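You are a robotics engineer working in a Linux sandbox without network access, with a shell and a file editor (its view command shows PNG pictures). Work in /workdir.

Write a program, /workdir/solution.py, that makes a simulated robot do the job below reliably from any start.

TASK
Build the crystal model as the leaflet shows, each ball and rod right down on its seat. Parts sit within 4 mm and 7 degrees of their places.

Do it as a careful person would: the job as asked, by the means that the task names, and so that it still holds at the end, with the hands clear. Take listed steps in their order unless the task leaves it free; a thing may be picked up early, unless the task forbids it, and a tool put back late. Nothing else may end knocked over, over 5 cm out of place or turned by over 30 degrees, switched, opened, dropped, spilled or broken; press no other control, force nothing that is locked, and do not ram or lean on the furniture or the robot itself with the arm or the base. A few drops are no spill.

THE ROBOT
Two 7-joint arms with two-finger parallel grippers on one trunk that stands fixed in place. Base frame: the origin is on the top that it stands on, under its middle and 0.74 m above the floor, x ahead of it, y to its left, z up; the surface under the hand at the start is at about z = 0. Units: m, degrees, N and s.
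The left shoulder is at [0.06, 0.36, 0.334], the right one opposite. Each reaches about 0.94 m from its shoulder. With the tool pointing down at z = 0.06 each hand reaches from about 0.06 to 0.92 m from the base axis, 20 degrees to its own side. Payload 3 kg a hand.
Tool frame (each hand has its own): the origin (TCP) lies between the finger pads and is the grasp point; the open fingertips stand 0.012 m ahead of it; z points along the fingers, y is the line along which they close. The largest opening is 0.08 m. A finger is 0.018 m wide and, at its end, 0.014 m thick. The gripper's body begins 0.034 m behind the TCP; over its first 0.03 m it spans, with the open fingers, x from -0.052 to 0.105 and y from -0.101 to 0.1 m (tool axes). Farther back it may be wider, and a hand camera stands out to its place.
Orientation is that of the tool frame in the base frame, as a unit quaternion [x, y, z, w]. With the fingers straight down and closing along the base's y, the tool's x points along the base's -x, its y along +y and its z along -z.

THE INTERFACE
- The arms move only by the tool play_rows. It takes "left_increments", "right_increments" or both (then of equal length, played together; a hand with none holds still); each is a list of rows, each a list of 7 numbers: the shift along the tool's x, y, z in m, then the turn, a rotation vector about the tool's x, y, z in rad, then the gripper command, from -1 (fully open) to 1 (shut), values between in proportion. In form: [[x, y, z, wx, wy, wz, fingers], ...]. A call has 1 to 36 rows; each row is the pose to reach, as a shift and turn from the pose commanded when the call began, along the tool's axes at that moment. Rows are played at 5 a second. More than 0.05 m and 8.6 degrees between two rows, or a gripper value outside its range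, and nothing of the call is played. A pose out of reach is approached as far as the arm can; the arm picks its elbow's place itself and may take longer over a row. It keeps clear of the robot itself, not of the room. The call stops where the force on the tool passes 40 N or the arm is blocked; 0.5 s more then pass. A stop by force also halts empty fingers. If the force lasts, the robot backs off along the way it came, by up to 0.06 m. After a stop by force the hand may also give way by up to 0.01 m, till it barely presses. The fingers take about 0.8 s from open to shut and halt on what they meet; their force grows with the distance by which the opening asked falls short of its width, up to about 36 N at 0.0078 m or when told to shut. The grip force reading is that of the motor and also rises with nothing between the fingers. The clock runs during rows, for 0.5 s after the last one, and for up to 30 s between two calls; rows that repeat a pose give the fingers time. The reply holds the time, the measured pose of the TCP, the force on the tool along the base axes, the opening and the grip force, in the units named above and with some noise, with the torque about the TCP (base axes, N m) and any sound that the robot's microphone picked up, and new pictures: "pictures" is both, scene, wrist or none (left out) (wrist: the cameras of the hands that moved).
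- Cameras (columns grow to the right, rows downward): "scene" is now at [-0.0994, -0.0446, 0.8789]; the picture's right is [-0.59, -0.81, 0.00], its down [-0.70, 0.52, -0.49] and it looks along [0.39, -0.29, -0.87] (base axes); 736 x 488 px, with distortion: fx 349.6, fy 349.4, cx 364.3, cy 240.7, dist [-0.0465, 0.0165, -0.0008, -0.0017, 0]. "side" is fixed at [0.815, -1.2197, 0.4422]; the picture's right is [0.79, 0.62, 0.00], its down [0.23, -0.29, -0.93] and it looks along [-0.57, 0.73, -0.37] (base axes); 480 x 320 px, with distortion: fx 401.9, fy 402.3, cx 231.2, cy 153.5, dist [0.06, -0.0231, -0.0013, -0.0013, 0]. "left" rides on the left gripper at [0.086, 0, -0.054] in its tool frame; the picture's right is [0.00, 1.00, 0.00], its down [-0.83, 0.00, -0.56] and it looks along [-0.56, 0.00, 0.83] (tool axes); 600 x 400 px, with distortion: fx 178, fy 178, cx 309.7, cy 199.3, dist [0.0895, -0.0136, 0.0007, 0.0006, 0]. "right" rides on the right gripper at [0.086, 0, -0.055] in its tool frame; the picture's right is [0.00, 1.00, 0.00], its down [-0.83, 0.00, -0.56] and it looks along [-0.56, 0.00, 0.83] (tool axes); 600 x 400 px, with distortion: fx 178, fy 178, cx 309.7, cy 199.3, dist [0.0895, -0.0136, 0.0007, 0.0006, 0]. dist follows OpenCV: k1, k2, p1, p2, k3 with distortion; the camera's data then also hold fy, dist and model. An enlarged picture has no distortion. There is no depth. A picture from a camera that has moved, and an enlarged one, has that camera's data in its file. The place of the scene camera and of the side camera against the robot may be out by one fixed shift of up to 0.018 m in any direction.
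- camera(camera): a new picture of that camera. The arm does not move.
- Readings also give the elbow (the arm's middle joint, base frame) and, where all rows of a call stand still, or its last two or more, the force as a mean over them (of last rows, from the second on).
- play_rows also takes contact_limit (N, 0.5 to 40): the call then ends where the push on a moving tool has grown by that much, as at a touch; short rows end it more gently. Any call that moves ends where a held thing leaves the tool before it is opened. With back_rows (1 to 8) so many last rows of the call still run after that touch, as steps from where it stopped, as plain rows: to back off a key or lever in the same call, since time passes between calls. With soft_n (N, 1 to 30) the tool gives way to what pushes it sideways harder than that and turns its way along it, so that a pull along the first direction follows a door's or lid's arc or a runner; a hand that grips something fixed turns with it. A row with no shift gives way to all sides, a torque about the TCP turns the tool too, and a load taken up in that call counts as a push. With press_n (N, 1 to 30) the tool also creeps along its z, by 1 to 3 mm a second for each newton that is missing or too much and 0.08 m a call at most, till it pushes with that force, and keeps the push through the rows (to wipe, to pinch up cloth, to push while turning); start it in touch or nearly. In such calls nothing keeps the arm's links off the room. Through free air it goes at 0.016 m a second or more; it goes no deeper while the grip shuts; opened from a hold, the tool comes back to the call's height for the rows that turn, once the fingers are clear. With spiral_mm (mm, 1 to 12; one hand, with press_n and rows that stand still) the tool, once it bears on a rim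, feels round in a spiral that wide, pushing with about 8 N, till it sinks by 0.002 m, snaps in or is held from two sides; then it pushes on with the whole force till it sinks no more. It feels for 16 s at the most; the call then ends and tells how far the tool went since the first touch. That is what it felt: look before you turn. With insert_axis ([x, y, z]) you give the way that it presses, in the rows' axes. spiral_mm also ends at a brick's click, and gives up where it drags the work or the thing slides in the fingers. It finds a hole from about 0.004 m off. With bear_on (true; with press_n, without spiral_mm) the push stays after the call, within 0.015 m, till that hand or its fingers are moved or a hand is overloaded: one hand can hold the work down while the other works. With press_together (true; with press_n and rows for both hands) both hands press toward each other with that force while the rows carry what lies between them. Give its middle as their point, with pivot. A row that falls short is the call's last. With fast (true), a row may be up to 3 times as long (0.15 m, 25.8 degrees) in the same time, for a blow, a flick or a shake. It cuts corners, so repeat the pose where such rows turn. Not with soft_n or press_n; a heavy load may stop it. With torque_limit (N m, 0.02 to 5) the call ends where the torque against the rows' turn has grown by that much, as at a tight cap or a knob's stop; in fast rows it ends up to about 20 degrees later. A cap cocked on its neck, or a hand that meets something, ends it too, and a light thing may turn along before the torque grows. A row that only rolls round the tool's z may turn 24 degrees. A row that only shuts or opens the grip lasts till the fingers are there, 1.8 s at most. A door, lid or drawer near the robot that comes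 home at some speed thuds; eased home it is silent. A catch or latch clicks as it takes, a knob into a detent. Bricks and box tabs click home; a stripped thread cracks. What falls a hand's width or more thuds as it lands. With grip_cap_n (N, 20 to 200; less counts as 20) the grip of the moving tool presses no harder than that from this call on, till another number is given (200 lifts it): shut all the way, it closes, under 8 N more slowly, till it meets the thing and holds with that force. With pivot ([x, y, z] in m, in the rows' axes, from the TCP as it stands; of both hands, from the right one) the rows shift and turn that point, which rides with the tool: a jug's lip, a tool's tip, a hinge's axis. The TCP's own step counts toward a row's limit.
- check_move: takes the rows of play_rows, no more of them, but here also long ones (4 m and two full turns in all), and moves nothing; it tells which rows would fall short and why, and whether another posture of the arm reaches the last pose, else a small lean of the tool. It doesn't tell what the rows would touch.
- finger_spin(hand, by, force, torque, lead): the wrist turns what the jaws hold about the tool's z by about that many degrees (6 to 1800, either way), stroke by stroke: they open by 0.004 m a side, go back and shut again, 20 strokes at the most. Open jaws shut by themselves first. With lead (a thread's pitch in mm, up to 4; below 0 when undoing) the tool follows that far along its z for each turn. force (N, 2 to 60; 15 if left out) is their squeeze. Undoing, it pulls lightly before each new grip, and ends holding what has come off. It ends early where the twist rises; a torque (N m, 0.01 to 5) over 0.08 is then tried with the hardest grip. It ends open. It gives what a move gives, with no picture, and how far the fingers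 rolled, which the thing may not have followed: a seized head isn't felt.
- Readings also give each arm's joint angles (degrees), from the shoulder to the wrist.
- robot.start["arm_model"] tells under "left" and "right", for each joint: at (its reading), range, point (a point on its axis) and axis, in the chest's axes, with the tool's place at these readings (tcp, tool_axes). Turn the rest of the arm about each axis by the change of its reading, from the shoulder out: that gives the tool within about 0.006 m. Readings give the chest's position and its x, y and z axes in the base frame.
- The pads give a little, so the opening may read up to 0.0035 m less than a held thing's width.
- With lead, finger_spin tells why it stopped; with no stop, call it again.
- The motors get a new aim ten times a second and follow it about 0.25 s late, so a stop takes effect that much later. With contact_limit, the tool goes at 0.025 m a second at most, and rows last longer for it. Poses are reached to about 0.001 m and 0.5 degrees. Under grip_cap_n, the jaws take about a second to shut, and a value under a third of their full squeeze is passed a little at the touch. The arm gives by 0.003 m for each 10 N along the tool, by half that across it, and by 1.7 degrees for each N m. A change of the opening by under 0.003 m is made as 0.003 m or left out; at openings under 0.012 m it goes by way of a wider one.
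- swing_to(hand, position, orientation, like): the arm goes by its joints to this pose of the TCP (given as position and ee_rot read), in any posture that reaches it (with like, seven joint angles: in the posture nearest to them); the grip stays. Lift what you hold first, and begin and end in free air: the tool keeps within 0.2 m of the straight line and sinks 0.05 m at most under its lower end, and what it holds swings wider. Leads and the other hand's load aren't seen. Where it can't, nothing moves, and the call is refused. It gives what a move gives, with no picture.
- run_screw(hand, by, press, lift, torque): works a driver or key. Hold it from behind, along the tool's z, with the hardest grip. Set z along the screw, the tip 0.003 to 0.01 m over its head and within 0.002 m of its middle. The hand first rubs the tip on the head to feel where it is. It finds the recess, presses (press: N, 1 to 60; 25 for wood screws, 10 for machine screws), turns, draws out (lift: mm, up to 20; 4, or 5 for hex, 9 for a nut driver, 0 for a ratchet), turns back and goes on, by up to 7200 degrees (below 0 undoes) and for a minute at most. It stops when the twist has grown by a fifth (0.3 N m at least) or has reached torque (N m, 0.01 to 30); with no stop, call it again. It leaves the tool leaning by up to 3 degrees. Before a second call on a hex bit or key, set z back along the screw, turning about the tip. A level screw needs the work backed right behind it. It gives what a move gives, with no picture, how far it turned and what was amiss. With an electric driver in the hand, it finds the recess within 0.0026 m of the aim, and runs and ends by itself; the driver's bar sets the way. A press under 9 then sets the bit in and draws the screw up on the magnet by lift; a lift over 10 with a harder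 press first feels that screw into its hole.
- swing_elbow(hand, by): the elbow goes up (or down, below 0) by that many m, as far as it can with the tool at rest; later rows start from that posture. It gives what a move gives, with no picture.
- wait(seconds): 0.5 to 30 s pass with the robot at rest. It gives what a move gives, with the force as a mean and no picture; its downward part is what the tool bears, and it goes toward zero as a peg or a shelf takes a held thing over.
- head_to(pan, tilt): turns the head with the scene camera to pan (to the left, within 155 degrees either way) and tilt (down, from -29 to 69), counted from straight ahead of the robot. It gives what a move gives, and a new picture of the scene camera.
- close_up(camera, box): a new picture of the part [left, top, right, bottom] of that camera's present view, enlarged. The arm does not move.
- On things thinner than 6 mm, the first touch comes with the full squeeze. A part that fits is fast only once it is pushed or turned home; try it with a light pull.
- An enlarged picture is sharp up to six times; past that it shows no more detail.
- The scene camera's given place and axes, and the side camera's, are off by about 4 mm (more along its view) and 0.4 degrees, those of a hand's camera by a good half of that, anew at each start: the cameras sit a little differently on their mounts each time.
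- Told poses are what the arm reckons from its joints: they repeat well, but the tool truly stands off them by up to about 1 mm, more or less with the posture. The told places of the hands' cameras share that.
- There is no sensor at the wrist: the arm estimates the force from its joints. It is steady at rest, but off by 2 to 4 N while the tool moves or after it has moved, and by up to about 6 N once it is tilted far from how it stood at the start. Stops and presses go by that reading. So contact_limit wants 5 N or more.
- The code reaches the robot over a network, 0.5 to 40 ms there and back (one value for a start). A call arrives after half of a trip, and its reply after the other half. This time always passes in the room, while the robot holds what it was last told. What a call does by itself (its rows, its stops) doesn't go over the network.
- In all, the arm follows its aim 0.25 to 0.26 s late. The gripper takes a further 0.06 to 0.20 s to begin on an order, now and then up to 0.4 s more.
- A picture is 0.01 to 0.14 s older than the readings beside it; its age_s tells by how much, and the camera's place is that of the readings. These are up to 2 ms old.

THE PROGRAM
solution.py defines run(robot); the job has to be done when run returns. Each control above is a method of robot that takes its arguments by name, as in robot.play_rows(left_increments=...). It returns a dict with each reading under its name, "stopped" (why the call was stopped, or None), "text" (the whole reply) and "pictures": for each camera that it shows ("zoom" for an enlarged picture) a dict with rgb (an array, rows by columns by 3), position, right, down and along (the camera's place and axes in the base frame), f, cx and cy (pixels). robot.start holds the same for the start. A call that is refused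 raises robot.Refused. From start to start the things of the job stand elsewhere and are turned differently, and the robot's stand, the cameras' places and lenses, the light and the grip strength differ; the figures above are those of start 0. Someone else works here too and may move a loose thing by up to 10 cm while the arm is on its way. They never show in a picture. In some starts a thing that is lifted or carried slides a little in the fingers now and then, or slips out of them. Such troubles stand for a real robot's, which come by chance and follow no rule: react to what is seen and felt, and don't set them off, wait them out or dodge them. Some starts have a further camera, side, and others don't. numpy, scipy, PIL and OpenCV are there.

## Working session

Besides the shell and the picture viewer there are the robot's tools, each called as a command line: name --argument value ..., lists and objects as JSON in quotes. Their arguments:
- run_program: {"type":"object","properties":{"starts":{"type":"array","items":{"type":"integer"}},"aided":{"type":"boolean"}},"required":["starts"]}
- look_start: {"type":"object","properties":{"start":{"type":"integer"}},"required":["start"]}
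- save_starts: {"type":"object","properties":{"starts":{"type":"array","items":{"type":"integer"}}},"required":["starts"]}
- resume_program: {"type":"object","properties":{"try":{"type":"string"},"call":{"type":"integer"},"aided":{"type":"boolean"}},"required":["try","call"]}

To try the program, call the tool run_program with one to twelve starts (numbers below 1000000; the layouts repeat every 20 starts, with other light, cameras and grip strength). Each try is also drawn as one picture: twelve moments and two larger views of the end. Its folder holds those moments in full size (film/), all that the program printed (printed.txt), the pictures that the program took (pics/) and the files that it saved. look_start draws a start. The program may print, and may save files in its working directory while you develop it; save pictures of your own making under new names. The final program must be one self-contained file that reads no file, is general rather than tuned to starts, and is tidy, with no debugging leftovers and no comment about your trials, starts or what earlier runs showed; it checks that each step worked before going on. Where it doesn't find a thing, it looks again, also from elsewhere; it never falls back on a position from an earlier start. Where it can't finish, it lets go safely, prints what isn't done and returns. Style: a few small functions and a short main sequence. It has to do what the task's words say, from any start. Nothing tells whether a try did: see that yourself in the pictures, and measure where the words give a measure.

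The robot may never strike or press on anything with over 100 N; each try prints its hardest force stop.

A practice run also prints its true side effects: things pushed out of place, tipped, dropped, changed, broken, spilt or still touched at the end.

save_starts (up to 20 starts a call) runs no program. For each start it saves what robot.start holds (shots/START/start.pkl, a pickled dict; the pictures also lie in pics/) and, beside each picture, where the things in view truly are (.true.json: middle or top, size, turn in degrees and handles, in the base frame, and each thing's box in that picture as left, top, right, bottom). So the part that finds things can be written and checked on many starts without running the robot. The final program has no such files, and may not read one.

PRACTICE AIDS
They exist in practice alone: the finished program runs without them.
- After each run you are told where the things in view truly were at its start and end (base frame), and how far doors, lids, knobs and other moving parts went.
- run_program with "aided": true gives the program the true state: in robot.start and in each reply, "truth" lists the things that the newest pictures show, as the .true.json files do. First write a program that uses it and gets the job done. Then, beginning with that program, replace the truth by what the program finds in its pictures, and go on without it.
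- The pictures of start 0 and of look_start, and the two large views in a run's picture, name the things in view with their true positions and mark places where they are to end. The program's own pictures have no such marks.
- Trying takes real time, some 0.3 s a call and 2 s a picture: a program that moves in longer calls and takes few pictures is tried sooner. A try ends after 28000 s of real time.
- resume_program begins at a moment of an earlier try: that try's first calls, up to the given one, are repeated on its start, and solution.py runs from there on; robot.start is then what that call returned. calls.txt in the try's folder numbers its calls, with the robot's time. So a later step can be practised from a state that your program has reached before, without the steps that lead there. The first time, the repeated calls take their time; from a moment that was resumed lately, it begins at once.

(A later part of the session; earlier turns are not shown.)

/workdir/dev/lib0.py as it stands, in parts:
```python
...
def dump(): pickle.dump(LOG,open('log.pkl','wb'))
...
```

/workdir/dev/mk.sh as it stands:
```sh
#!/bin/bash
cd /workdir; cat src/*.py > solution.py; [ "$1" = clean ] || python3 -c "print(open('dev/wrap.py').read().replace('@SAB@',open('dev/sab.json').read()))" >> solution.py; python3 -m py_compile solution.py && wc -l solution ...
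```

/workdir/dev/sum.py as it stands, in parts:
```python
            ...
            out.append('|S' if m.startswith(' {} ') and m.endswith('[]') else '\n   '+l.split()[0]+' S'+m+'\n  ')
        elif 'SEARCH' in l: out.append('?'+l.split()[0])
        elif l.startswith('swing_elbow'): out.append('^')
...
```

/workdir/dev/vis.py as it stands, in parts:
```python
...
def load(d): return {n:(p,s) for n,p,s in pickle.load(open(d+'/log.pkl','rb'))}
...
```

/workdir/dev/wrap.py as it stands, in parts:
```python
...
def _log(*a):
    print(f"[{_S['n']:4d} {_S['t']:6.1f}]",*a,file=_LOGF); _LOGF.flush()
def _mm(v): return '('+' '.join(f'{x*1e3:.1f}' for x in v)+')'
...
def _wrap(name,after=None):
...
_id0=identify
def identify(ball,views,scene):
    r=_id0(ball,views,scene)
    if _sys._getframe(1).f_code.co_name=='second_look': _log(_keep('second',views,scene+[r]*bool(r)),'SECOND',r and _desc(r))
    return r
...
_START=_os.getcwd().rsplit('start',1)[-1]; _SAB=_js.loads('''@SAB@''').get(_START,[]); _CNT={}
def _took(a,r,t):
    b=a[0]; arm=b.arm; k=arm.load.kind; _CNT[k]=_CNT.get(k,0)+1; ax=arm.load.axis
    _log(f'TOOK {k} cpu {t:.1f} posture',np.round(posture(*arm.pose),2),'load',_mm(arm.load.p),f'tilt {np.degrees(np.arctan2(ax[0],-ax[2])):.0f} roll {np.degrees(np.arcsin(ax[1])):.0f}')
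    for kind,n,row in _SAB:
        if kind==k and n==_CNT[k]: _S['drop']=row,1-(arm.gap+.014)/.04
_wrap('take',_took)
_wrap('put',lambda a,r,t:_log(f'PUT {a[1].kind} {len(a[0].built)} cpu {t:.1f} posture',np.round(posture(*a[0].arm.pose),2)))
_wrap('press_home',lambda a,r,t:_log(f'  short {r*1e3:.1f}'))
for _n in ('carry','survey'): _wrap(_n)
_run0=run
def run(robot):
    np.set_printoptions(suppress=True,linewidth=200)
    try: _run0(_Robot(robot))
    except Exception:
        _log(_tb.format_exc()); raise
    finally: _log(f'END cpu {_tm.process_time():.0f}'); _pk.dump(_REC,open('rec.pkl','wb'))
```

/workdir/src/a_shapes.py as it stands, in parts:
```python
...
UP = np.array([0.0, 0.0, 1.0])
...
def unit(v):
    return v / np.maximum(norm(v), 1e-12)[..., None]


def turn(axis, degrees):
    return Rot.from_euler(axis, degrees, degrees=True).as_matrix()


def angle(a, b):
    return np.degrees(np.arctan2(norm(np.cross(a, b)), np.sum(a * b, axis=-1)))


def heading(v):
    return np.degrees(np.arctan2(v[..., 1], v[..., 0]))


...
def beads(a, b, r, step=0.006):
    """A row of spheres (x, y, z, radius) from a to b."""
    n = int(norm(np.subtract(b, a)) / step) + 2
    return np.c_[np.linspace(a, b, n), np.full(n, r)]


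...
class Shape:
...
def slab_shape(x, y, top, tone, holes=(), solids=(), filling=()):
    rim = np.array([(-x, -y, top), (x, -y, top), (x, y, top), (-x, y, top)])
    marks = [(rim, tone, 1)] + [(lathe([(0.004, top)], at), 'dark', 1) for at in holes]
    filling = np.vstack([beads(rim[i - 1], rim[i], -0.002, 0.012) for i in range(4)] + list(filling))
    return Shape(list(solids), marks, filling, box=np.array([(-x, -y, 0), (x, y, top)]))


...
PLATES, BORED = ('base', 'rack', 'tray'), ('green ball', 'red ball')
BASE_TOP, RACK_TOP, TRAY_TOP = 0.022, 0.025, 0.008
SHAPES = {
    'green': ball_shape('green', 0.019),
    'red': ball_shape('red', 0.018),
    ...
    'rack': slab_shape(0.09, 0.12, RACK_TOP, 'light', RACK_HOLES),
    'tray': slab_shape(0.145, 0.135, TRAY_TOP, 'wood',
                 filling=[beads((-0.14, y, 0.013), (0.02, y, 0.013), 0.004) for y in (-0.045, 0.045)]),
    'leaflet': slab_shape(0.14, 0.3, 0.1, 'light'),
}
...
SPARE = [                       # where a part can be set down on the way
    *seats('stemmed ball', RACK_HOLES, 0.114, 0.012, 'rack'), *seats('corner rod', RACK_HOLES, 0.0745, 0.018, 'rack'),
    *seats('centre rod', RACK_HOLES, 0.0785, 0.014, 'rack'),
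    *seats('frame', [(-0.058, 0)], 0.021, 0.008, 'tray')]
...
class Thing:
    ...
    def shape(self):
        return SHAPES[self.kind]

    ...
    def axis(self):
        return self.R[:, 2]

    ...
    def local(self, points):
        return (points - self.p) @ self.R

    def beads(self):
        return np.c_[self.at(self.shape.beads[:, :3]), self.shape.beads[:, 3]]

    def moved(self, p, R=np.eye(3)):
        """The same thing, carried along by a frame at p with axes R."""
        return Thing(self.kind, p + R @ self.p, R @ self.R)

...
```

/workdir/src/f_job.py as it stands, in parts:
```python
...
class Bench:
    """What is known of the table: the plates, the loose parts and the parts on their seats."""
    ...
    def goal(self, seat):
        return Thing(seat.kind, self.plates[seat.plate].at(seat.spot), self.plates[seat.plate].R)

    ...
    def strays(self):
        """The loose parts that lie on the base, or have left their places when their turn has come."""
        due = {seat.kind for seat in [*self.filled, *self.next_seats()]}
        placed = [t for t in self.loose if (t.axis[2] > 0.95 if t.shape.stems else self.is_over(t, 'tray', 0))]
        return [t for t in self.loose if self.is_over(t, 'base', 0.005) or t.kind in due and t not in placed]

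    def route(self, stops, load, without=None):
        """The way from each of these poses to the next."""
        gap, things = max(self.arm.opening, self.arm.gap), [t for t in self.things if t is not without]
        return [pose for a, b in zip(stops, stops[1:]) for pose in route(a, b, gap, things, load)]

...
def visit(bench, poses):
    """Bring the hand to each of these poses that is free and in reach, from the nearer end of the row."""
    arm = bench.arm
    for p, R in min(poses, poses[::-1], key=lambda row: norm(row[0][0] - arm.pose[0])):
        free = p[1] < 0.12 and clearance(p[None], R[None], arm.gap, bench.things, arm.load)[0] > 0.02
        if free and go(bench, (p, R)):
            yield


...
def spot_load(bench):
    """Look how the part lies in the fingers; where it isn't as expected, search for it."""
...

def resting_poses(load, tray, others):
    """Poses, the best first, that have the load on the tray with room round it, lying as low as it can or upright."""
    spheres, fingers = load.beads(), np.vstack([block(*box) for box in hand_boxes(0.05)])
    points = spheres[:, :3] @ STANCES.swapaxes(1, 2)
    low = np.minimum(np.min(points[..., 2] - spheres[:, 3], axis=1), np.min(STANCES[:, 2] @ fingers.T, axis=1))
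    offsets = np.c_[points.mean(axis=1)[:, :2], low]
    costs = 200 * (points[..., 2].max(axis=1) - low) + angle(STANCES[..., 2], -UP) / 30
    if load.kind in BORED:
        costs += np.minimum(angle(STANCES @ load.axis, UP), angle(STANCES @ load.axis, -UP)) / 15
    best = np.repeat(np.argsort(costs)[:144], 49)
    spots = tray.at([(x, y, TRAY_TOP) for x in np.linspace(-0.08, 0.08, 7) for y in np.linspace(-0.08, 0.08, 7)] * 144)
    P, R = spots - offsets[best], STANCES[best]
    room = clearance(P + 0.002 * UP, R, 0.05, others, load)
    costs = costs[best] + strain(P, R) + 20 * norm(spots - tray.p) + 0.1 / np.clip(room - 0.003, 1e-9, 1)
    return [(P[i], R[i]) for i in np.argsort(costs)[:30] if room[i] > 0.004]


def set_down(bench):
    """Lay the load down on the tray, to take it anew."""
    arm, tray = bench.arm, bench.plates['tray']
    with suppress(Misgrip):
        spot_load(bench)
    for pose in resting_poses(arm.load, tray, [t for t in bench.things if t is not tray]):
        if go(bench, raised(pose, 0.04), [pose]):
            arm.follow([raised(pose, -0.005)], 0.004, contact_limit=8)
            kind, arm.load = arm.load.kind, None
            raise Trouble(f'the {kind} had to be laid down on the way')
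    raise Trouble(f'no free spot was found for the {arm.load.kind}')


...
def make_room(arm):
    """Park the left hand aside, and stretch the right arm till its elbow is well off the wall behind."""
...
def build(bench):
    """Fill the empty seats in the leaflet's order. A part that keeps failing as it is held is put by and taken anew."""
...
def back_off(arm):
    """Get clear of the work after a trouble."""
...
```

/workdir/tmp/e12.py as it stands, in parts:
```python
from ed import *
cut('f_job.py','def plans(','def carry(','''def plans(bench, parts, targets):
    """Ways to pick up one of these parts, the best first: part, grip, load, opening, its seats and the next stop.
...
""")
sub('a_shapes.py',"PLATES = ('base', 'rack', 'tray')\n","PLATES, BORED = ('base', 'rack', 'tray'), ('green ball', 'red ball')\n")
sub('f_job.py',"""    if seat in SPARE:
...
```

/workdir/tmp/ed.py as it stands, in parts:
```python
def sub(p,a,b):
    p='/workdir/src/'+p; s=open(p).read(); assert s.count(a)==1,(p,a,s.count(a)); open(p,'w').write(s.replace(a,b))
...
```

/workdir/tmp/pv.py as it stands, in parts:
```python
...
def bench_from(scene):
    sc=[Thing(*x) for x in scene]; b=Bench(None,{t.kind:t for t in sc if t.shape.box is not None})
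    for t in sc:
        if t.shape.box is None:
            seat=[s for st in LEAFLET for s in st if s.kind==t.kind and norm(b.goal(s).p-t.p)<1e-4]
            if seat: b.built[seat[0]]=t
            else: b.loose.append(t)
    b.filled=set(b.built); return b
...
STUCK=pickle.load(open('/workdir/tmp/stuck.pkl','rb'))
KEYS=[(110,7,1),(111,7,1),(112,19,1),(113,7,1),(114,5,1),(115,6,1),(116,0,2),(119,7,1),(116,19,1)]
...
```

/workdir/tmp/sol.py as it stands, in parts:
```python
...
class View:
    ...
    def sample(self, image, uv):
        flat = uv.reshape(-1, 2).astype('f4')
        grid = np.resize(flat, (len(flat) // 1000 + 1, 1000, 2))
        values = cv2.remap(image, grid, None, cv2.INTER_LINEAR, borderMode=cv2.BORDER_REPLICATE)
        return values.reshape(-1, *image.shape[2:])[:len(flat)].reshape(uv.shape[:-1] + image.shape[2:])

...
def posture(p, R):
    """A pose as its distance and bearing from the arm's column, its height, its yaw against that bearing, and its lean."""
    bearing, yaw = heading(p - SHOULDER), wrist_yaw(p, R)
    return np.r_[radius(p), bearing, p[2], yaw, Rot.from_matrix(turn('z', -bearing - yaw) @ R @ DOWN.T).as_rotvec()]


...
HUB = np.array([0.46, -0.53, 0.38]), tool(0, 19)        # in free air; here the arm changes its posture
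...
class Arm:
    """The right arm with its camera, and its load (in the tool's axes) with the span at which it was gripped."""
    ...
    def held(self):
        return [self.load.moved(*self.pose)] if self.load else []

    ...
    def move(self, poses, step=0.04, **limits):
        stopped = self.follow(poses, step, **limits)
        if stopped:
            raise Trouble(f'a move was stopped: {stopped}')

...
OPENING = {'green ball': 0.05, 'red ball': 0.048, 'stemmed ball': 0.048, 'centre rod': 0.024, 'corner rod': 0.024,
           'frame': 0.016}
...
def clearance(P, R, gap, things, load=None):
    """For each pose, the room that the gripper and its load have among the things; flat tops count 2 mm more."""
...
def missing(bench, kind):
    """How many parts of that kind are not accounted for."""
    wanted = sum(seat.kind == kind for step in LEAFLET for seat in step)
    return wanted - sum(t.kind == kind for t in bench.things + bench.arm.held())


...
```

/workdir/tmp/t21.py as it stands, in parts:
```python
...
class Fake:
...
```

```bash
cd /workdir/tmp && cat > e13.py <<'E'
from ed import *
sub('a_shapes.py',"""    'tray': slab_shape(0.145, 0.135, TRAY_TOP, 'wood',
                 filling=[beads((-0.14, y, 0.013), (0.02, y, 0.013), 0.004) for y in (-0.045, 0.045)]),
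""","""    'tray': slab_shape(0.145, 0.135, TRAY_TOP, 'wood', filling=[RAILS]),
    'rails': Shape([], [], RAILS),
""")
sub('a_shapes.py',"SHAPES = {\n","RAILS = np.vstack([beads((-0.14, y, 0.013), (0.02, y, 0.013), 0.004) for y in (-0.045, 0.045)])     # on the tray\nSHAPES = {\n")
sub('f_job.py',"""def resting_poses(load, tray, others):""","""def resting_poses(load, tray, things):""")
sub('f_job.py',"""    room = clearance(P + 0.002 * UP, R, 0.05, others, load)
""","""    room = clearance(P, R, 0.05, [Thing('rails', tray.p, tray.R) if t is tray else t for t in things], load)
""")
sub('f_job.py',"""    arm, tray = bench.arm, bench.plates['tray']
    with suppress(Misgrip):
        spot_load(bench)
    for pose in resting_poses(arm.load, tray, [t for t in bench.things if t is not tray]):""","""    arm = bench.arm
    with suppress(Misgrip):
        spot_load(bench)
    for pose in resting_poses(arm.load, bench.plates['tray'], bench.things):""")
E
python3 e13.py; cd ..; cat > tmp/kin.py <<'E'
# kinematic stand-in for rescues
import sys; sys.argv,_a=sys.argv[:1],sys.argv; sys.path.insert(0,'/workdir/tmp')
from t21 import *
from pv import *
sys.argv=_a
def spot_part(b,part): b.arm.robot.w=min(part.shape.width,b.arm.opening-.008)-.0012
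sol.spot_part=spot_part
LOG=[]
_take=sol.take
def take(b):
    b.arm.robot.w=.009; built=len(b.built); _take(b); l=b.arm.load
    LOG.append(f"{'SNATCH' if not b.targets else 'UNSEAT' if len(b.built)<built else 'take'} {l.kind[:4]}@{(b.arm.pose[0]*1e3).round()[:2]}")
sol.take=take
_grip=sol.Arm.grip
_sd=sol.set_down
def set_down(b):
    l=b.arm.load
    try: _sd(b)
    except Trouble as e:
        if not b.arm.load:
            t=l.moved(*b.arm.pose); b.arm.robot.w=None; tray=b.plates['tray']
            if t.kind in BORED:
                if t.axis[2]<0: t.R=t.R@turn('x',180)
                if t.axis[2]>.87: t.R=np.eye(3)
                t.p[2]=.008+(.0165 if t.axis[2]>.99 else t.shape.radius)
            else:
                h=unit(t.axis*[1,1,0]); tilt={'stemmed ball':82,'centre rod':82,'corner rod':90}[t.kind]
                t.R=turn('z',heading(h))@turn('y',tilt); t.p[2]=.008+max(t.shape.radius,.005)
            b.loose.append(t); LOG.append(f'laid {(tray.local(t.p)*1e3).round()} t{angle(t.axis,UP):.0f} h{heading(t.axis):.0f}')
        raise
sol.set_down=set_down
def rescue(b,k,goal):
    r=Fake(k); b.arm=Arm(r); b.failures=0; make_room(b.arm); b.arm.move(b.route([b.arm.pose,HUB],None)); LOG.clear(); t0=time.time()
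    nxt=Bench.next_seats
    b.next_seats=lambda: [] if goal(b) else nxt(b)
    for a in range(14):
        try: build(b); break
        except Trouble as e:
            if 'on the way' not in str(e): LOG.append(f'[{e}]')
            if 'picked up' in str(e): break
            b.failures+=1; back_off(b.arm)
        if b.failures>7: break
    return goal(b),f'cpu {time.time()-t0:.0f} '+'; '.join(LOG)
if __name__=='__main__':
  for i in map(int,sys.argv[1:]):
    k=KEYS[i]; b=bench_from(STUCK[k]); n=len(b.built)
    if k[0]==111: strays(b)[0].kind='stemmed ball'
    print(k,*rescue(b,k[0]%20,lambda b: len(b.built)>n and not b.strays()),flush=True)
E
(python3 tmp/kin.py 0 2 4 6 > tmp/k0.txt 2>&1 & python3 tmp/kin.py 1 3 5 7 > tmp/k1.txt 2>&1; wait); cat tmp/k0.txt tmp/k1.txt | cut -c1-700
```

```text
Traceback (most recent call last):
  File "/workdir/tmp/kin.py", line 48, in <module>
    print(k,*rescue(b,k[0]%20,lambda b: len(b.built)>n and not b.strays()),flush=True)
             ~~~~~~^^^^^^^^^^^^^^^^^^^^^^^^^^^^^^^^^^^^^^^^^^^^^^^^^^^^^^^
  File "/workdir/tmp/kin.py", line 37, in rescue
    try: build(b); break
         ~~~~~^^^
  File "/workdir/tmp/sol.py", line 1606, in build
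    while empty := bench.next_seats():
                   ~~~~~~~~~~~~~~~~^^
  File "/workdir/tmp/kin.py", line 35, in <lambda>
    b.next_seats=lambda: [] if goal(b) else nxt(b)
                               ~~~~^^^
  File "/workdir/tmp/kin.py", line 48, in <lambda>
    print(k,*rescue(b,k[0]%20,lambda b: len(b.built)>n and not b.strays()),flush=True)
                                                               ~~~~~~~~^^
  File "/workdir/tmp/sol.py", line 1148, in strays
    due = {seat.kind for seat in [*self.filled, *self.next_seats()]}
                                                 ~~~~~~~~~~~~~~~^^
  File "/workdir/tmp/kin.py", line 35, in <lambda>
    b.next_seats=lambda: [] if goal(b) else nxt(b)
                               ~~~~^^^
  File "/workdir/tmp/kin.py", line 48, in <lambda>
    print(k,*rescue(b,k[0]%20,lambda b: len(b.built)>n and not b.strays()),flush=True)
                                                               ~~~~~~~~^^
  File "/workdir/tmp/sol.py", line 1148, in strays
    due = {seat.kind for seat in [*self.filled, *self.next_seats()]}
                                                 ~~~~~~~~~~~~~~~^^
  File "/workdir/tmp/kin.py", line 35, in <lambda>
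    b.next_seats=lambda: [] if goal(b) else nxt(b)
                               ~~~~^^^
  File "/workdir/tmp/kin.py", line 48, in <lambda>
    print(k,*rescue(b,k[0]%20,lambda b: len(b.built)>n and not b.strays()),flush=True)
                                                               ~~~~~~~~^^
  File "/workdir/tmp/sol.py", line 1148, in strays
    due = {seat.kind for seat in [*self.filled, *self.next_seats()]}
                                                 ~~~~~~~~~~~~~~~^^
  File "/workdir/tmp/kin.py", line 35, in <lambda>
    b.next_seats=lambda: [] if goal(b) else nxt(b)
                               ~~~~^^^
  File "/workdir/tmp/kin.py", line 48, in <lambda>
    print(k,*rescue(b,k[0]%20,lambda b: len(b.built)>n and not b.strays()),flush=True)
                                                               ~~~~~~~~^^
  File "/workdir/tmp/sol.py", line 1148, in strays
    due = {seat.kind for seat in [*self.filled, *self.next_seats()]}
                                                 ~~~~~~~~~~~~~~~^^
  File "/workdir/tmp/kin.py", line 35, in <lambda>
    b.next_seats=lambda: [] if goal(b) else nxt(b)
                               ~~~~^^^
  File "/workdir/tmp/kin.py", line 48, in <lambda>
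    print(k,*rescue(b,k[0]%20,lambda b: len(b.built)>n and not b.strays()),flush=True)
                                                               ~~~~~~~~^^
  File "/workdir/tmp/sol.py", line 1148, in strays
    due = {seat.kind for seat in [*self.filled, *self.next_seats()]}
                                                 ~~~~~~~~~~~~~~~^^
  File "/workdir/tmp/kin.py", line 35, in <lambda>
    b.next_seats=lambda: [] if goal(b) else nxt(b)
                               ~~~~^^^
  File "/workdir/tmp/kin.py", line 48, in <lambda>
    print(k,*rescue(b,k[0]%20,lambda b: len(b.built)>n and not b.strays()),flush=True)
                                                               ~~~~~~~~^^
  File "/workdir/tmp/sol.py", line 1148, in strays
    due = {seat.kind for seat in [*self.filled, *self.next_seats()]}
                                                 ~~~~~~~~~~~~~~~^^
  File "/workdir/tmp/kin.py", line 35, in <lambda>
    b.next_seats=lambda: [] if goal(b) else nxt(b)
                               ~~~~^^^
  File "/workdir/tmp/kin.py", line 48, in <lambda>
    print(k,*rescue(b,k[0]%20,lambda b: len(b.built)>n and not b.strays()),flush=True)
                                                               ~~~~~~~~^^
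  File "/workdir/tmp/sol.py", line 1148, in strays
    due = {seat.kind for seat in [*self.filled, *self.next_seats()]}
                                                 ~~~~~~~~~~~~~~~^^
  File "/workdir/tmp/kin.py", line 35, in <lambda>
    b.next_seats=lambda: [] if goal(b) else nxt(b)
                               ~~~~^^^
  File "/workdir/tmp/kin.py", line 48, in <lambda>
    print(k,*rescue(b,k[0]%20,lambda b: len(b.built)>n and not b.strays()),flush=True)
                                                               ~~~~~~~~^^
  File "/workdir/tmp/sol.py", line 1148, in strays
    due = {seat.kind for seat in [*self.filled, *self.next_seats()]}
                                                 ~~~~~~~~~~~~~~~^^
  File "/workdir/tmp/kin.py", line 35, in <lambda>
    b.next_seats=lambda: [] if goal(b) else nxt(b)
                               ~~~~^^^
  File "/workdir/tmp/kin.py", line 48, in <lambda>
    print(k,*rescue(b,k[0]%20,lambda b: len(b.built)>n and not b.strays()),flush=True)
                                                               ~~~~~~~~^^
  File "/workdir/tmp/sol.py", line 1148, in strays
    due = {seat.kind for seat in [*self.filled, *self.next_seats()]}
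                                                 ~~~~~~~~~~~~~~~^^
  File "/workdir/tmp/kin.py", line 35, in <lambda>
    b.next_seats=lambda: [] if goal(b) else nxt(b)
                               ~~~~^^^
  File "/workdir/tmp/kin.py", line 48, in <lambda>
    print(k,*rescue(b,k[0]%20,lambda b: len(b.built)>n and not b.strays()),flush=True)
                                                               ~~~~~~~~^^
  File "/workdir/tmp/sol.py", line 1148, in strays
    due = {seat.kind for seat in [*self.filled, *self.next_seats()]}
                                                 ~~~~~~~~~~~~~~~^^
  File "/workdir/tmp/kin.py", line 35, in <lambda>
    b.next_seats=lambda: [] if goal(b) else nxt(b)
                               ~~~~^^^
  File "/workdir/tmp/kin.py", line 48, in <lambda>
    print(k,*rescue(b,k[0]%20,lambda b: len(b.built)>n and not b.strays()),flush=True)
                                                               ~~~~~~~~^^
  File "/workdir/tmp/sol.py", line 1148, in strays
    due = {seat.kind for seat in [*self.filled, *self.next_seats()]}
                                                 ~~~~~~~~~~~~~~~^^
  File "/workdir/tmp/kin.py", line 35, in <lambda>
    b.next_seats=lambda: [] if goal(b) else nxt(b)
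                               ~~~~^^^
  File "/workdir/tmp/kin.py", line 48, in <lambda>
    print(k,*rescue(b,k[0]%20,lambda b: len(b.built)>n and not b.strays()),flush=True)
                                                               ~~~~~~~~^^
  File "/workdir/tmp/sol.py", line 1148, in strays
    due = {seat.kind for seat in [*self.filled, *self.next_seats()]}
                                                 ~~~~~~~~~~~~~~~^^
  File "/workdir/tmp/kin.py", line 35, in <lambda>
    b.next_seats=lambda: [] if goal(b) else nxt(b)
                               ~~~~^^^
  File "/workdir/tmp/kin.py", line 48, in <lambda>
    print(k,*rescue(b,k[0]%20,lambda b: len(b.built)>n and not b.strays()),flush=True)
                                                               ~~~~~~~~^^
  File "/workdir/tmp/sol.py", line 1148, in strays
    due = {seat.kind for seat in [*self.filled, *self.next_seats()]}
                                                 ~~~~~~~~~~~~~~~^^
  File "/workdir/tmp/kin.py", line 35, in <lambda>
    b.next_seats=lambda: [] if goal(b) else nxt(b)
                               ~~~~^^^
  File "/workdir/tmp/kin.py", line 48, in <lambda>
    print(k,*rescue(b,k[0]%20,lambda b: len(b.built)>n and not b.strays()),flush=True)
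                                                               ~~~~~~~~^^
  File "/workdir/tmp/sol.py", line 1148, in strays
    due = {seat.kind for seat in [*self.filled, *self.next_seats()]}
                                                 ~~~~~~~~~~~~~~~^^
  File "/workdir/tmp/kin.py", line 35, in <lambda>
    b.next_seats=lambda: [] if goal(b) else nxt(b)
                               ~~~~^^^
  File "/workdir/tmp/kin.py", line 48, in <lambda>
    print(k,*rescue(b,k[0]%20,lambda b: len(b.built)>n and not b.strays()),flush=True)
                                                               ~~~~~~~~^^
  File "/workdir/tmp/sol.py", line 1148, in strays
    due = {seat.kind for seat in [*self.filled, *self.next_seats()]}
                                                 ~~~~~~~~~~~~~~~^^
  File "/workdir/tmp/kin.py", line 35, in <lambda>
    b.next_seats=lambda: [] if goal(b) else nxt(b)
                               ~~~~^^^
  File "/workdir/tmp/kin.py", line 48, in <lambda>
    print(k,*rescue(b,k[0]%20,lambda b: len(b.built)>n and not b.strays()),flush=True)
                                                               ~~~~~~~~^^
  File "/workdir/tmp/sol.py", line 1148, in strays
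    due = {seat.kind for seat in [*self.filled, *self.next_seats()]}
                                                 ~~~~~~~~~~~~~~~^^
  File "/workdir/tmp/kin.py", line 35, in <lambda>
    b.next_seats=lambda: [] if goal(b) else nxt(b)
                               ~~~~^^^
  File "/workdir/tmp/kin.py", line 48, in <lambda>
    print(k,*rescue(b,k[0]%20,lambda b: len(b.built)>n and not b.strays()),flush=True)
                                                               ~~~~~~~~^^
  File "/workdir/tmp/sol.py", line 1148, in strays
    due = {seat.kind for seat in [*self.filled, *self.next_seats()]}
                                                 ~~~~~~~~~~~~~~~^^
  File "/workdir/tmp/kin.py", line 35, in <lambda>
    b.next_seats=lambda: [] if goal(b) else nxt(b)
                               ~~~~^^^
  File "/workdir/tmp/kin.py", line 48, in <lambda>
    print(k,*rescue(b,k[0]%20,lambda b: len(b.built)>n and not b.strays()),flush=True)
                                                               ~~~~~~~~^^
  File "/workdir/tmp/sol.py", line 1148, in strays
    due = {seat.kind for seat in [*self.filled, *self.next_seats()]}
                                                 ~~~~~~~~~~~~~~~^^
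  File "/workdir/tmp/kin.py", line 35, in <lambda>
    b.next_seats=lambda: [] if goal(b) else nxt(b)
                               ~~~~^^^
  File "/workdir/tmp/kin.py", line 48, in <lambda>
    print(k,*rescue(b,k[0]%20,lambda b: len(b.built)>n and not b.strays()),flush=True)
                                                               ~~~~~~~~^^
  File "/workdir/tmp/sol.py", line 1148, in strays
    due = {seat.kind for seat in [*self.filled, *self.next_seats()]}
                                                 ~~~~~~~~~~~~~~~^^
  File "/workdir/tmp/kin.py", line 35, in <lambda>
    b.next_seats=lambda: [] if goal(b) else nxt(b)
                               ~~~~^^^
  File "/workdir/tmp/kin.py", line 48, in <lambda>
    print(k,*rescue(b,k[0]%20,lambda b: len(b.built)>n and not b.strays()),flush=True)
                                                               ~~~~~~~~^^
  File "/workdir/tmp/sol.py", line 1148, in strays
    due = {seat.kind for seat in [*self.filled, *self.next_seats()]}
                                                 ~~~~~~~~~~~~~~~^^
  File "/workdir/tmp/kin.py", line 35, in <lambda>
    b.next_seats=lambda: [] if goal(b) else nxt(b)
                               ~~~~^^^
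  File "/workdir/tmp/kin.py", line 48, in <lambda>
    print(k,*rescue(b,k[0]%20,lambda b: len(b.built)>n and not b.strays()),flush=True)
                                                               ~~~~~~~~^^
  File "/workdir/tmp/sol.py", line 1148, in strays
    due = {seat.kind for seat in [*self.filled, *self.next_seats()]}
                                                 ~~~~~~~~~~~~~~~^^
  File "/workdir/tmp/kin.py", line 35, in <lambda>
    b.next_seats=lambda: [] if goal(b) else nxt(b)
                               ~~~~^^^
  File "/workdir/tmp/kin.py", line 48, in <lambda>
    print(k,*rescue(b,k[0]%20,lambda b: len(b.built)>n and not b.strays()),flush=True)
                                                               ~~~~~~~~^^
  File "/workdir/tmp/sol.py", line 1148, in strays
    due = {seat.kind for seat in [*self.filled, *self.next_seats()]}
                                                 ~~~~~~~~~~~~~~~^^
  File "/workdir/tmp/kin.py", line 35, in <lambda>
    b.next_seats=lambda: [] if goal(b) else nxt(b)
                               ~~~~^^^
  File "/workdir/tmp/kin.py", line 48, in <lambda>
    print(k,*rescue(b,k[0]%20,lambda b: len(b.built)>n and not b.strays()),flush=True)
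                                                               ~~~~~~~~^^
  File "/workdir/tmp/sol.py", line 1148, in strays
    due = {seat.kind for seat in [*self.filled, *self.next_seats()]}
                                                 ~~~~~~~~~~~~~~~^^
  File "/workdir/tmp/kin.py", line 35, in <lambda>
    b.next_seats=lambda: [] if goal(b) else nxt(b)
                               ~~~~^^^
  File "/workdir/tmp/kin.py", line 48, in <lambda>
    print(k,*rescue(b,k[0]%20,lambda b: len(b.built)>n and not b.strays()),flush=True)
                                                               ~~~~~~~~^^
  File "/workdir/tmp/sol.py", line 1148, in strays
    due = {seat.kind for seat in [*self.filled, *self.next_seats()]}
                                                 ~~~~~~~~~~~~~~~^^
  File "/workdir/tmp/kin.py", line 35, in <lambda>
    b.next_seats=lambda: [] if goal(b) else nxt(b)
                               ~~~~^^^
  File "/workdir/tmp/kin.py", line 48, in <lambda>
    print(k,*rescue(b,k[0]%20,lambda b: len(b.built)>n and not b.strays()),flush=True)
                                                               ~~~~~~~~^^
  File "/workdir/tmp/sol.py", line 1148, in strays
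    due = {seat.kind for seat in [*self.filled, *self.next_seats()]}
                                                 ~~~~~~~~~~~~~~~^^
  File "/workdir/tmp/kin.py", line 35, in <lambda>
    b.next_seats=lambda: [] if goal(b) else nxt(b)
                               ~~~~^^^
  File "/workdir/tmp/kin.py", line 48, in <lambda>
    print(k,*rescue(b,k[0]%20,lambda b: len(b.built)>n and not b.strays()),flush=True)
                                                               ~~~~~~~~^^
  File "/workdir/tmp/sol.py", line 1148, in strays
    due = {seat.kind for seat in [*self.filled, *self.next_seats()]}
                                                 ~~~~~~~~~~~~~~~^^
  File "/workdir/tmp/kin.py", line 35, in <lambda>
    b.next_seats=lambda: [] if goal(b) else nxt(b)
                               ~~~~^^^
  File "/workdir/tmp/kin.py", line 48, in <lambda>
    print(k,*rescue(b,k[0]%20,lambda b: len(b.built)>n and not b.strays()),flush=True)
                                                               ~~~~~~~~^^
  File "/workdir/tmp/sol.py", line 1148, in strays
    due = {seat.kind for seat in [*self.filled, *self.next_seats()]}
                                                 ~~~~~~~~~~~~~~~^^
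< truncated lines 254-5755 >
...le "/workdir/tmp/sol.py", line 1148, in strays
    due = {seat.kind for seat in [*self.filled, *self.next_seats()]}
                                                 ~~~~~~~~~~~~~~~^^
  File "/workdir/tmp/kin.py", line 35, in <lambda>
    b.next_seats=lambda: [] if goal(b) else nxt(b)
                               ~~~~^^^
  File "/workdir/tmp/kin.py", line 48, in <lambda>
    print(k,*rescue(b,k[0]%20,lambda b: len(b.built)>n and not b.strays()),flush=True)
                                                               ~~~~~~~~^^
  File "/workdir/tmp/sol.py", line 1148, in strays
    due = {seat.kind for seat in [*self.filled, *self.next_seats()]}
                                                 ~~~~~~~~~~~~~~~^^
  File "/workdir/tmp/kin.py", line 35, in <lambda>
    b.next_seats=lambda: [] if goal(b) else nxt(b)
                               ~~~~^^^
  File "/workdir/tmp/kin.py", line 48, in <lambda>
    print(k,*rescue(b,k[0]%20,lambda b: len(b.built)>n and not b.strays()),flush=True)
                                                               ~~~~~~~~^^
  File "/workdir/tmp/sol.py", line 1148, in strays
    due = {seat.kind for seat in [*self.filled, *self.next_seats()]}
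                                                 ~~~~~~~~~~~~~~~^^
  File "/workdir/tmp/kin.py", line 35, in <lambda>
    b.next_seats=lambda: [] if goal(b) else nxt(b)
                               ~~~~^^^
  File "/workdir/tmp/kin.py", line 48, in <lambda>
    print(k,*rescue(b,k[0]%20,lambda b: len(b.built)>n and not b.strays()),flush=True)
                                                               ~~~~~~~~^^
  File "/workdir/tmp/sol.py", line 1148, in strays
    due = {seat.kind for seat in [*self.filled, *self.next_seats()]}
                                                 ~~~~~~~~~~~~~~~^^
  File "/workdir/tmp/kin.py", line 35, in <lambda>
    b.next_seats=lambda: [] if goal(b) else nxt(b)
                               ~~~~^^^
  File "/workdir/tmp/kin.py", line 48, in <lambda>
    print(k,*rescue(b,k[0]%20,lambda b: len(b.built)>n and not b.strays()),flush=True)
                                                               ~~~~~~~~^^
  File "/workdir/tmp/sol.py", line 1148, in strays
    due = {seat.kind for seat in [*self.filled, *self.next_seats()]}
                                                 ~~~~~~~~~~~~~~~^^
  File "/workdir/tmp/kin.py", line 35, in <lambda>
    b.next_seats=lambda: [] if goal(b) else nxt(b)
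                               ~~~~^^^
  File "/workdir/tmp/kin.py", line 48, in <lambda>
    print(k,*rescue(b,k[0]%20,lambda b: len(b.built)>n and not b.strays()),flush=True)
                                                               ~~~~~~~~^^
  File "/workdir/tmp/sol.py", line 1148, in strays
    due = {seat.kind for seat in [*self.filled, *self.next_seats()]}
                                                 ~~~~~~~~~~~~~~~^^
  File "/workdir/tmp/kin.py", line 35, in <lambda>
    b.next_seats=lambda: [] if goal(b) else nxt(b)
                               ~~~~^^^
  File "/workdir/tmp/kin.py", line 48, in <lambda>
    print(k,*rescue(b,k[0]%20,lambda b: len(b.built)>n and not b.strays()),flush=True)
                                                               ~~~~~~~~^^
  File "/workdir/tmp/sol.py", line 1148, in strays
    due = {seat.kind for seat in [*self.filled, *self.next_seats()]}
                                                 ~~~~~~~~~~~~~~~^^
  File "/workdir/tmp/kin.py", line 35, in <lambda>
    b.next_seats=lambda: [] if goal(b) else nxt(b)
                               ~~~~^^^
  File "/workdir/tmp/kin.py", line 48, in <lambda>
    print(k,*rescue(b,k[0]%20,lambda b: len(b.built)>n and not b.strays()),flush=True)
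                                                               ~~~~~~~~^^
  File "/workdir/tmp/sol.py", line 1148, in strays
    due = {seat.kind for seat in [*self.filled, *self.next_seats()]}
                                                 ~~~~~~~~~~~~~~~^^
  File "/workdir/tmp/kin.py", line 35, in <lambda>
    b.next_seats=lambda: [] if goal(b) else nxt(b)
                               ~~~~^^^
  File "/workdir/tmp/kin.py", line 48, in <lambda>
    print(k,*rescue(b,k[0]%20,lambda b: len(b.built)>n and not b.strays()),flush=True)
                                                               ~~~~~~~~^^
  File "/workdir/tmp/sol.py", line 1148, in strays
    due = {seat.kind for seat in [*self.filled, *self.next_seats()]}
                                                 ~~~~~~~~~~~~~~~^^
  File "/workdir/tmp/kin.py", line 35, in <lambda>
    b.next_seats=lambda: [] if goal(b) else nxt(b)
                               ~~~~^^^
  File "/workdir/tmp/kin.py", line 48, in <lambda>
    print(k,*rescue(b,k[0]%20,lambda b: len(b.built)>n and not b.strays()),flush=True)
                                                               ~~~~~~~~^^
  File "/workdir/tmp/sol.py", line 1148, in strays
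    due = {seat.kind for seat in [*self.filled, *self.next_seats()]}
                                                 ~~~~~~~~~~~~~~~^^
  File "/workdir/tmp/kin.py", line 35, in <lambda>
    b.next_seats=lambda: [] if goal(b) else nxt(b)
                               ~~~~^^^
  File "/workdir/tmp/kin.py", line 48, in <lambda>
    print(k,*rescue(b,k[0]%20,lambda b: len(b.built)>n and not b.strays()),flush=True)
                                                               ~~~~~~~~^^
  File "/workdir/tmp/sol.py", line 1148, in strays
    due = {seat.kind for seat in [*self.filled, *self.next_seats()]}
                                                 ~~~~~~~~~~~~~~~^^
  File "/workdir/tmp/kin.py", line 35, in <lambda>
    b.next_seats=lambda: [] if goal(b) else nxt(b)
                               ~~~~^^^
  File "/workdir/tmp/kin.py", line 48, in <lambda>
    print(k,*rescue(b,k[0]%20,lambda b: len(b.built)>n and not b.strays()),flush=True)
                                                               ~~~~~~~~^^
  File "/workdir/tmp/sol.py", line 1148, in strays
    due = {seat.kind for seat in [*self.filled, *self.next_seats()]}
                                                 ~~~~~~~~~~~~~~~^^
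  File "/workdir/tmp/kin.py", line 35, in <lambda>
    b.next_seats=lambda: [] if goal(b) else nxt(b)
                               ~~~~^^^
  File "/workdir/tmp/kin.py", line 48, in <lambda>
    print(k,*rescue(b,k[0]%20,lambda b: len(b.built)>n and not b.strays()),flush=True)
                                                               ~~~~~~~~^^
  File "/workdir/tmp/sol.py", line 1148, in strays
    due = {seat.kind for seat in [*self.filled, *self.next_seats()]}
                                                 ~~~~~~~~~~~~~~~^^
  File "/workdir/tmp/kin.py", line 35, in <lambda>
    b.next_seats=lambda: [] if goal(b) else nxt(b)
                               ~~~~^^^
  File "/workdir/tmp/kin.py", line 48, in <lambda>
    print(k,*rescue(b,k[0]%20,lambda b: len(b.built)>n and not b.strays()),flush=True)
                                                               ~~~~~~~~^^
  File "/workdir/tmp/sol.py", line 1148, in strays
    due = {seat.kind for seat in [*self.filled, *self.next_seats()]}
                                                 ~~~~~~~~~~~~~~~^^
  File "/workdir/tmp/kin.py", line 35, in <lambda>
    b.next_seats=lambda: [] if goal(b) else nxt(b)
                               ~~~~^^^
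  File "/workdir/tmp/kin.py", line 48, in <lambda>
    print(k,*rescue(b,k[0]%20,lambda b: len(b.built)>n and not b.strays()),flush=True)
                                                               ~~~~~~~~^^
  File "/workdir/tmp/sol.py", line 1148, in strays
    due = {seat.kind for seat in [*self.filled, *self.next_seats()]}
                                                 ~~~~~~~~~~~~~~~^^
  File "/workdir/tmp/kin.py", line 35, in <lambda>
    b.next_seats=lambda: [] if goal(b) else nxt(b)
                               ~~~~^^^
  File "/workdir/tmp/kin.py", line 48, in <lambda>
    print(k,*rescue(b,k[0]%20,lambda b: len(b.built)>n and not b.strays()),flush=True)
                                                               ~~~~~~~~^^
  File "/workdir/tmp/sol.py", line 1148, in strays
    due = {seat.kind for seat in [*self.filled, *self.next_seats()]}
                                                 ~~~~~~~~~~~~~~~^^
  File "/workdir/tmp/kin.py", line 35, in <lambda>
    b.next_seats=lambda: [] if goal(b) else nxt(b)
                               ~~~~^^^
  File "/workdir/tmp/kin.py", line 48, in <lambda>
    print(k,*rescue(b,k[0]%20,lambda b: len(b.built)>n and not b.strays()),flush=True)
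                                                               ~~~~~~~~^^
  File "/workdir/tmp/sol.py", line 1148, in strays
    due = {seat.kind for seat in [*self.filled, *self.next_seats()]}
                                                 ~~~~~~~~~~~~~~~^^
  File "/workdir/tmp/kin.py", line 35, in <lambda>
    b.next_seats=lambda: [] if goal(b) else nxt(b)
                               ~~~~^^^
  File "/workdir/tmp/kin.py", line 48, in <lambda>
    print(k,*rescue(b,k[0]%20,lambda b: len(b.built)>n and not b.strays()),flush=True)
                                                               ~~~~~~~~^^
  File "/workdir/tmp/sol.py", line 1148, in strays
    due = {seat.kind for seat in [*self.filled, *self.next_seats()]}
                                                 ~~~~~~~~~~~~~~~^^
  File "/workdir/tmp/kin.py", line 35, in <lambda>
    b.next_seats=lambda: [] if goal(b) else nxt(b)
                               ~~~~^^^
  File "/workdir/tmp/kin.py", line 48, in <lambda>
    print(k,*rescue(b,k[0]%20,lambda b: len(b.built)>n and not b.strays()),flush=True)
                                                               ~~~~~~~~^^
  File "/workdir/tmp/sol.py", line 1148, in strays
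    due = {seat.kind for seat in [*self.filled, *self.next_seats()]}
                                                 ~~~~~~~~~~~~~~~^^
  File "/workdir/tmp/kin.py", line 35, in <lambda>
    b.next_seats=lambda: [] if goal(b) else nxt(b)
                               ~~~~^^^
  File "/workdir/tmp/kin.py", line 48, in <lambda>
    print(k,*rescue(b,k[0]%20,lambda b: len(b.built)>n and not b.strays()),flush=True)
                                                               ~~~~~~~~^^
  File "/workdir/tmp/sol.py", line 1148, in strays
    due = {seat.kind for seat in [*self.filled, *self.next_seats()]}
                                                 ~~~~~~~~~~~~~~~^^
  File "/workdir/tmp/kin.py", line 35, in <lambda>
    b.next_seats=lambda: [] if goal(b) else nxt(b)
                               ~~~~^^^
  File "/workdir/tmp/kin.py", line 48, in <lambda>
    print(k,*rescue(b,k[0]%20,lambda b: len(b.built)>n and not b.strays()),flush=True)
                                                               ~~~~~~~~^^
  File "/workdir/tmp/sol.py", line 1148, in strays
    due = {seat.kind for seat in [*self.filled, *self.next_seats()]}
                                                 ~~~~~~~~~~~~~~~^^
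  File "/workdir/tmp/kin.py", line 35, in <lambda>
    b.next_seats=lambda: [] if goal(b) else nxt(b)
                               ~~~~^^^
  File "/workdir/tmp/kin.py", line 48, in <lambda>
    print(k,*rescue(b,k[0]%20,lambda b: len(b.built)>n and not b.strays()),flush=True)
                                                               ~~~~~~~~^^
  File "/workdir/tmp/sol.py", line 1148, in strays
    due = {seat.kind for seat in [*self.filled, *self.next_seats()]}
                                                 ~~~~~~~~~~~~~~~^^
  File "/workdir/tmp/kin.py", line 35, in <lambda>
    b.next_seats=lambda: [] if goal(b) else nxt(b)
                               ~~~~^^^
  File "/workdir/tmp/kin.py", line 48, in <lambda>
    print(k,*rescue(b,k[0]%20,lambda b: len(b.built)>n and not b.strays()),flush=True)
                                                               ~~~~~~~~^^
  File "/workdir/tmp/sol.py", line 1148, in strays
    due = {seat.kind for seat in [*self.filled, *self.next_seats()]}
                                                 ~~~~~~~~~~~~~~~^^
  File "/workdir/tmp/kin.py", line 35, in <lambda>
    b.next_seats=lambda: [] if goal(b) else nxt(b)
                               ~~~~^^^
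  File "/workdir/tmp/kin.py", line 48, in <lambda>
    print(k,*rescue(b,k[0]%20,lambda b: len(b.built)>n and not b.strays()),flush=True)
                                                               ~~~~~~~~^^
  File "/workdir/tmp/sol.py", line 1148, in strays
    due = {seat.kind for seat in [*self.filled, *self.next_seats()]}
                                                 ~~~~~~~~~~~~~~~^^
  File "/workdir/tmp/kin.py", line 35, in <lambda>
    b.next_seats=lambda: [] if goal(b) else nxt(b)
                               ~~~~^^^
  File "/workdir/tmp/kin.py", line 48, in <lambda>
    print(k,*rescue(b,k[0]%20,lambda b: len(b.built)>n and not b.strays()),flush=True)
                                                               ~~~~~~~~^^
  File "/workdir/tmp/sol.py", line 1148, in strays
    due = {seat.kind for seat in [*self.filled, *self.next_seats()]}
                                                 ~~~~~~~~~~~~~~~^^
  File "/workdir/tmp/kin.py", line 35, in <lambda>
    b.next_seats=lambda: [] if goal(b) else nxt(b)
                               ~~~~^^^
  File "/workdir/tmp/kin.py", line 48, in <lambda>
    print(k,*rescue(b,k[0]%20,lambda b: len(b.built)>n and not b.strays()),flush=True)
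                                                               ~~~~~~~~^^
  File "/workdir/tmp/sol.py", line 1148, in strays
    due = {seat.kind for seat in [*self.filled, *self.next_seats()]}
                                                 ~~~~~~~~~~~~~~~^^
  File "/workdir/tmp/kin.py", line 35, in <lambda>
    b.next_seats=lambda: [] if goal(b) else nxt(b)
                               ~~~~^^^
  File "/workdir/tmp/kin.py", line 48, in <lambda>
    print(k,*rescue(b,k[0]%20,lambda b: len(b.built)>n and not b.strays()),flush=True)
                                                               ~~~~~~~~^^
  File "/workdir/tmp/sol.py", line 1148, in strays
    due = {seat.kind for seat in [*self.filled, *self.next_seats()]}
                                                 ~~~~~~~~~~~~~~~^^
  File "/workdir/tmp/kin.py", line 35, in <lambda>
    b.next_seats=lambda: [] if goal(b) else nxt(b)
                               ~~~~^^^
  File "/workdir/tmp/kin.py", line 48, in <lambda>
    print(k,*rescue(b,k[0]%20,lambda b: len(b.built)>n and not b.strays()),flush=True)
                                                               ~~~~~~~~^^
  File "/workdir/tmp/sol.py", line 1148, in strays
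    due = {seat.kind for seat in [*self.filled, *self.next_seats()]}
                                                 ~~~~~~~~~~~~~~~^^
  File "/workdir/tmp/kin.py", line 35, in <lambda>
    b.next_seats=lambda: [] if goal(b) else nxt(b)
                               ~~~~^^^
RecursionError: maximum recursion depth exceeded
```

```bash
cd /workdir && python3 - <<'E'
s=open('tmp/kin.py').read()
s=s.replace("""    nxt=Bench.next_seats
    b.next_seats=lambda: [] if goal(b) else nxt(b)
""","""    b.goal_=goal
""").replace("        try: build(b); break\n","        try: build(b); break\n        except Done: break\n").replace("def take(b):\n","class Done(Exception): pass\ndef take(b):\n    if b.goal_(b): raise Done\n")
open('tmp/kin.py','w').write(s)
E
(python3 tmp/kin.py 0 2 4 6 > tmp/k0.txt 2>&1 & python3 tmp/kin.py 1 3 5 7 > tmp/k1.txt 2>&1; wait); cat tmp/k0.txt tmp/k1.txt | cut -c1-600 | tail -20
```

```text
(110, 7, 1) False cpu 40 take stem@[ 417. -255.]; take stem@[ 418. -195.]; [no stemmed ball was found that can be picked up]
(112, 19, 1) False cpu 5 [no green ball was found that can be picked up]
(114, 5, 1) False cpu 94 take corn@[ 269. -369.]; take corn@[ 327. -277.]; take corn@[ 269. -369.]; take corn@[ 327. -277.]; take corn@[ 269. -369.]; take corn@[ 327. -277.]; take corn@[ 269. -369.]; take corn@[ 327. -277.]; [no centre rod was found that can be picked up]
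(116, 0, 2) True cpu 16 SNATCH gree@[ 277. -378.]; laid [-53.  -0.  27.] t41 h49; take gree@[ 295. -781.]
(111, 7, 1) True cpu 41 UNSEAT cent@[ 312. -565.]; SNATCH stem@[ 293. -536.]; laid [ 40. -99.  29.] t82 h-107; take stem@[ 385. -927.]; take cent@[ 430. -188.]; take stem@[ 434. -368.]
(113, 7, 1) True cpu 25 SNATCH stem@[ 406. -420.]; laid [ 77. -94.  26.] t82 h-62; take stem@[ 372. -873.]
(115, 6, 1) True cpu 23 SNATCH gree@[ 436. -576.]; laid [53.  0. 26.] t0 h0; SNATCH stem@[ 284. -365.]; laid [ 42. 126.  28.] t82 h102; take stem@[ 348. -640.]
(119, 7, 1) True cpu 38 SNATCH stem@[ 331. -304.]; laid [70. 35. 28.] t82 h-69; SNATCH stem@[ 351. -739.]; laid [ 70. -44.  28.] t82 h-69; take stem@[ 351. -821.]
```

```bash
cd /workdir && python3 - <<'E'
s=open('dev/wrap.py').read()
s=s.replace("def identify(ball,views,scene):\n    r=_id0(ball,views,scene)","def identify(ball,views,scene,*a):\n    r=_id0(ball,views,scene,*a)")
a=s.index("def _took"); b=s.index("_wrap('put'")
s=s[:a]+'''class _Done(Exception): pass
_STRESS=bool(_SAB)
def _took(a,r,t):
    b=a[0]; arm=b.arm; k=arm.load.kind; ax=arm.load.axis; _S['none']=0
    _log(f'TOOK {k} cpu {t:.1f} posture',np.round(posture(*arm.pose),2),'load',_mm(arm.load.p),f'tilt {np.degrees(np.arctan2(ax[0],-ax[2])):.0f} roll {np.degrees(np.arcsin(ax[1])):.0f}','SNATCH' if not b.targets else 'TOSPARE' if b.targets[0] in SPARE else '')
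    if _SAB and len(b.built)>=_SAB[0][0] and not b.strays() and b.targets and b.targets[0] not in SPARE and arm.held()[0].axis[2]>.98:
        _S['drop']=_SAB[0][1],1-(arm.gap+.014)/.04; _S['until']=len(b.built); _SAB.pop(0)
_wrap('take',_took)
_t1=take
def take(b):
    if _STRESS and not _SAB and len(b.built)>_S['until'] and not b.strays() and not any(missing(b,k) for k in OPENING): _log('TROUBLE none: STRESS PASSED'); raise _Done
    try: _t1(b)
    except Trouble as e:
        _S['none']=_S.get('none',0)+('picked up' in str(e))
        if _STRESS and _S['none']>1: _log('TROUBLE none: STRESS FAILED'); raise _Done
        raise
'''+s[b:]
s=s.replace("for _n in ('carry','survey'): _wrap(_n)","for _n in ('carry','survey','set_down'): _wrap(_n)")
s=s.replace("    except Exception:\n","    except _Done: print('practice stress test ended early')\n    except Exception:\n")
open('dev/wrap.py','w').write(s)
import random,json
random.seed(5)
sab={}
for k in range(120,132):
    st=sorted(random.sample([6,7,8,9],2))
    sab[k]=[[random.choice([0,1,2,3,4]),random.randint(2,12)]]*(k%2)+[[n,random.randint(0,10)] for n in st]+[[random.choice([10,11,12]),random.randint(1,10)]]
json.dump(sab,open('dev/sab.json','w')); print(sab)
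s=open('dev/sum.py').read()
s=s.replace("        elif 'SEARCH' in l:","        elif l.startswith('TOOK') and ('SNATCH' in l or 'TOSPARE' in l): out.append('\\n   '+h+' '+l[:150]+'\\n  ')\n        elif 'SEARCH' in l:")
open('dev/sum.py','w').write(s)
E
bash dev/mk.sh; (H=1 python3 tmp/t21.py 5 9 12 | cut -c1-300 & H=1 python3 tmp/t21.py 6 10 15 | cut -c1-300; wait) 2>&1 | tail -8
```

```text
{120: [[8, 8], [9, 0], [11, 4]], 121: [[0, 7], [6, 7], [9, 3], [11, 9]], 122: [[6, 3], [8, 6], [11, 3]], 123: [[0, 4], [6, 9], [9, 9], [11, 3]], 124: [[6, 3], [7, 2], [10, 5]], 125: [[4, 12], [6, 10], [8, 3], [10, 4]], 126: [[7, 6], [9, 2], [10, 5]], 127: [[2, 11], [6, 9], [7, 0], [12, 6]], 128: [[6, 7], [7, 5], [10, 8]], 129: [[1, 2], [8, 4], [9, 0], [12, 6]], 130: [[6, 5], [9, 6], [12, 1]], 131: [[1, 11], [6, 3], [9, 1], [10, 8]]}
1760 solution.py
6 cpu 68 t 525 held 322 swings 10 loaded 1 miss 0.7 built 20 5 6 5 3 g30/170 g12/167 r12/166 g0/167 g0/156 c12/167 s42/168 s16/170 s6/162 s0/164 c36/170 c24/163 c18/158 c24/143 f0/163 g30/169 g6/170 r6/170 g0/167 g0/157
10 cpu 69 t 501 held 319 swings 8 loaded 0 miss 0.6 built 20 5 6 5 3 g30/164 g0/167 r0/166 g0/162 g0/151 c6/165 s36/169 s18/167 s6/158 s0/158 c24/170 c18/160 c18/153 c24/138 f0/161 g24/168 g0/169 r0/169 g0/163 g6/147
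15 cpu 63 t 517 held 315 swings 12 loaded 0 miss 0.9 built 20 5 6 5 3 g42/168 g24/170 r18/170 g6/167 g0/165 c24/169 s54/168 s24/169 s12/169 s6/170 c42/169 c36/170 c24/159 c24/152 f0/170 g42/168 g24/169 r18/171 g6/169 g0/166
5 cpu 70 t 524 held 323 swings 13 loaded 0 miss 0.9 built 20 5 6 5 3 g42/163 g12/170 r12/169 g0/167 g0/159 c18/167 s37/169 s18/170 s6/166 s0/165 c42/171 c30/166 c24/156 c24/147 f0/170 g36/171 g12/169 r12/169 g0/168 g0/159
9 cpu 66 t 533 held 319 swings 12 loaded 1 miss 2.2 built 20 5 6 5 3 g36/168 g12/169 r12/167 g6/166 g0/158 c18/167 s48/167 s21/168 s0/170 s0/167 c42/170 c24/166 c18/161 c24/147 f0/166 g36/168 g12/169 r12/169 g0/170 g0/160
12 cpu 71 t 516 held 324 swings 9 loaded 1 miss 1.0 built 20 5 6 5 3 g30/163 g0/165 r0/164 g0/158 g0/147 c12/157 s96/85 s6/172 s6/167 s0/155 c24/167 c18/154 c24/145 c24/131 f0/155 g18/168 g0/166 r0/165 g0/158 g0/147
```

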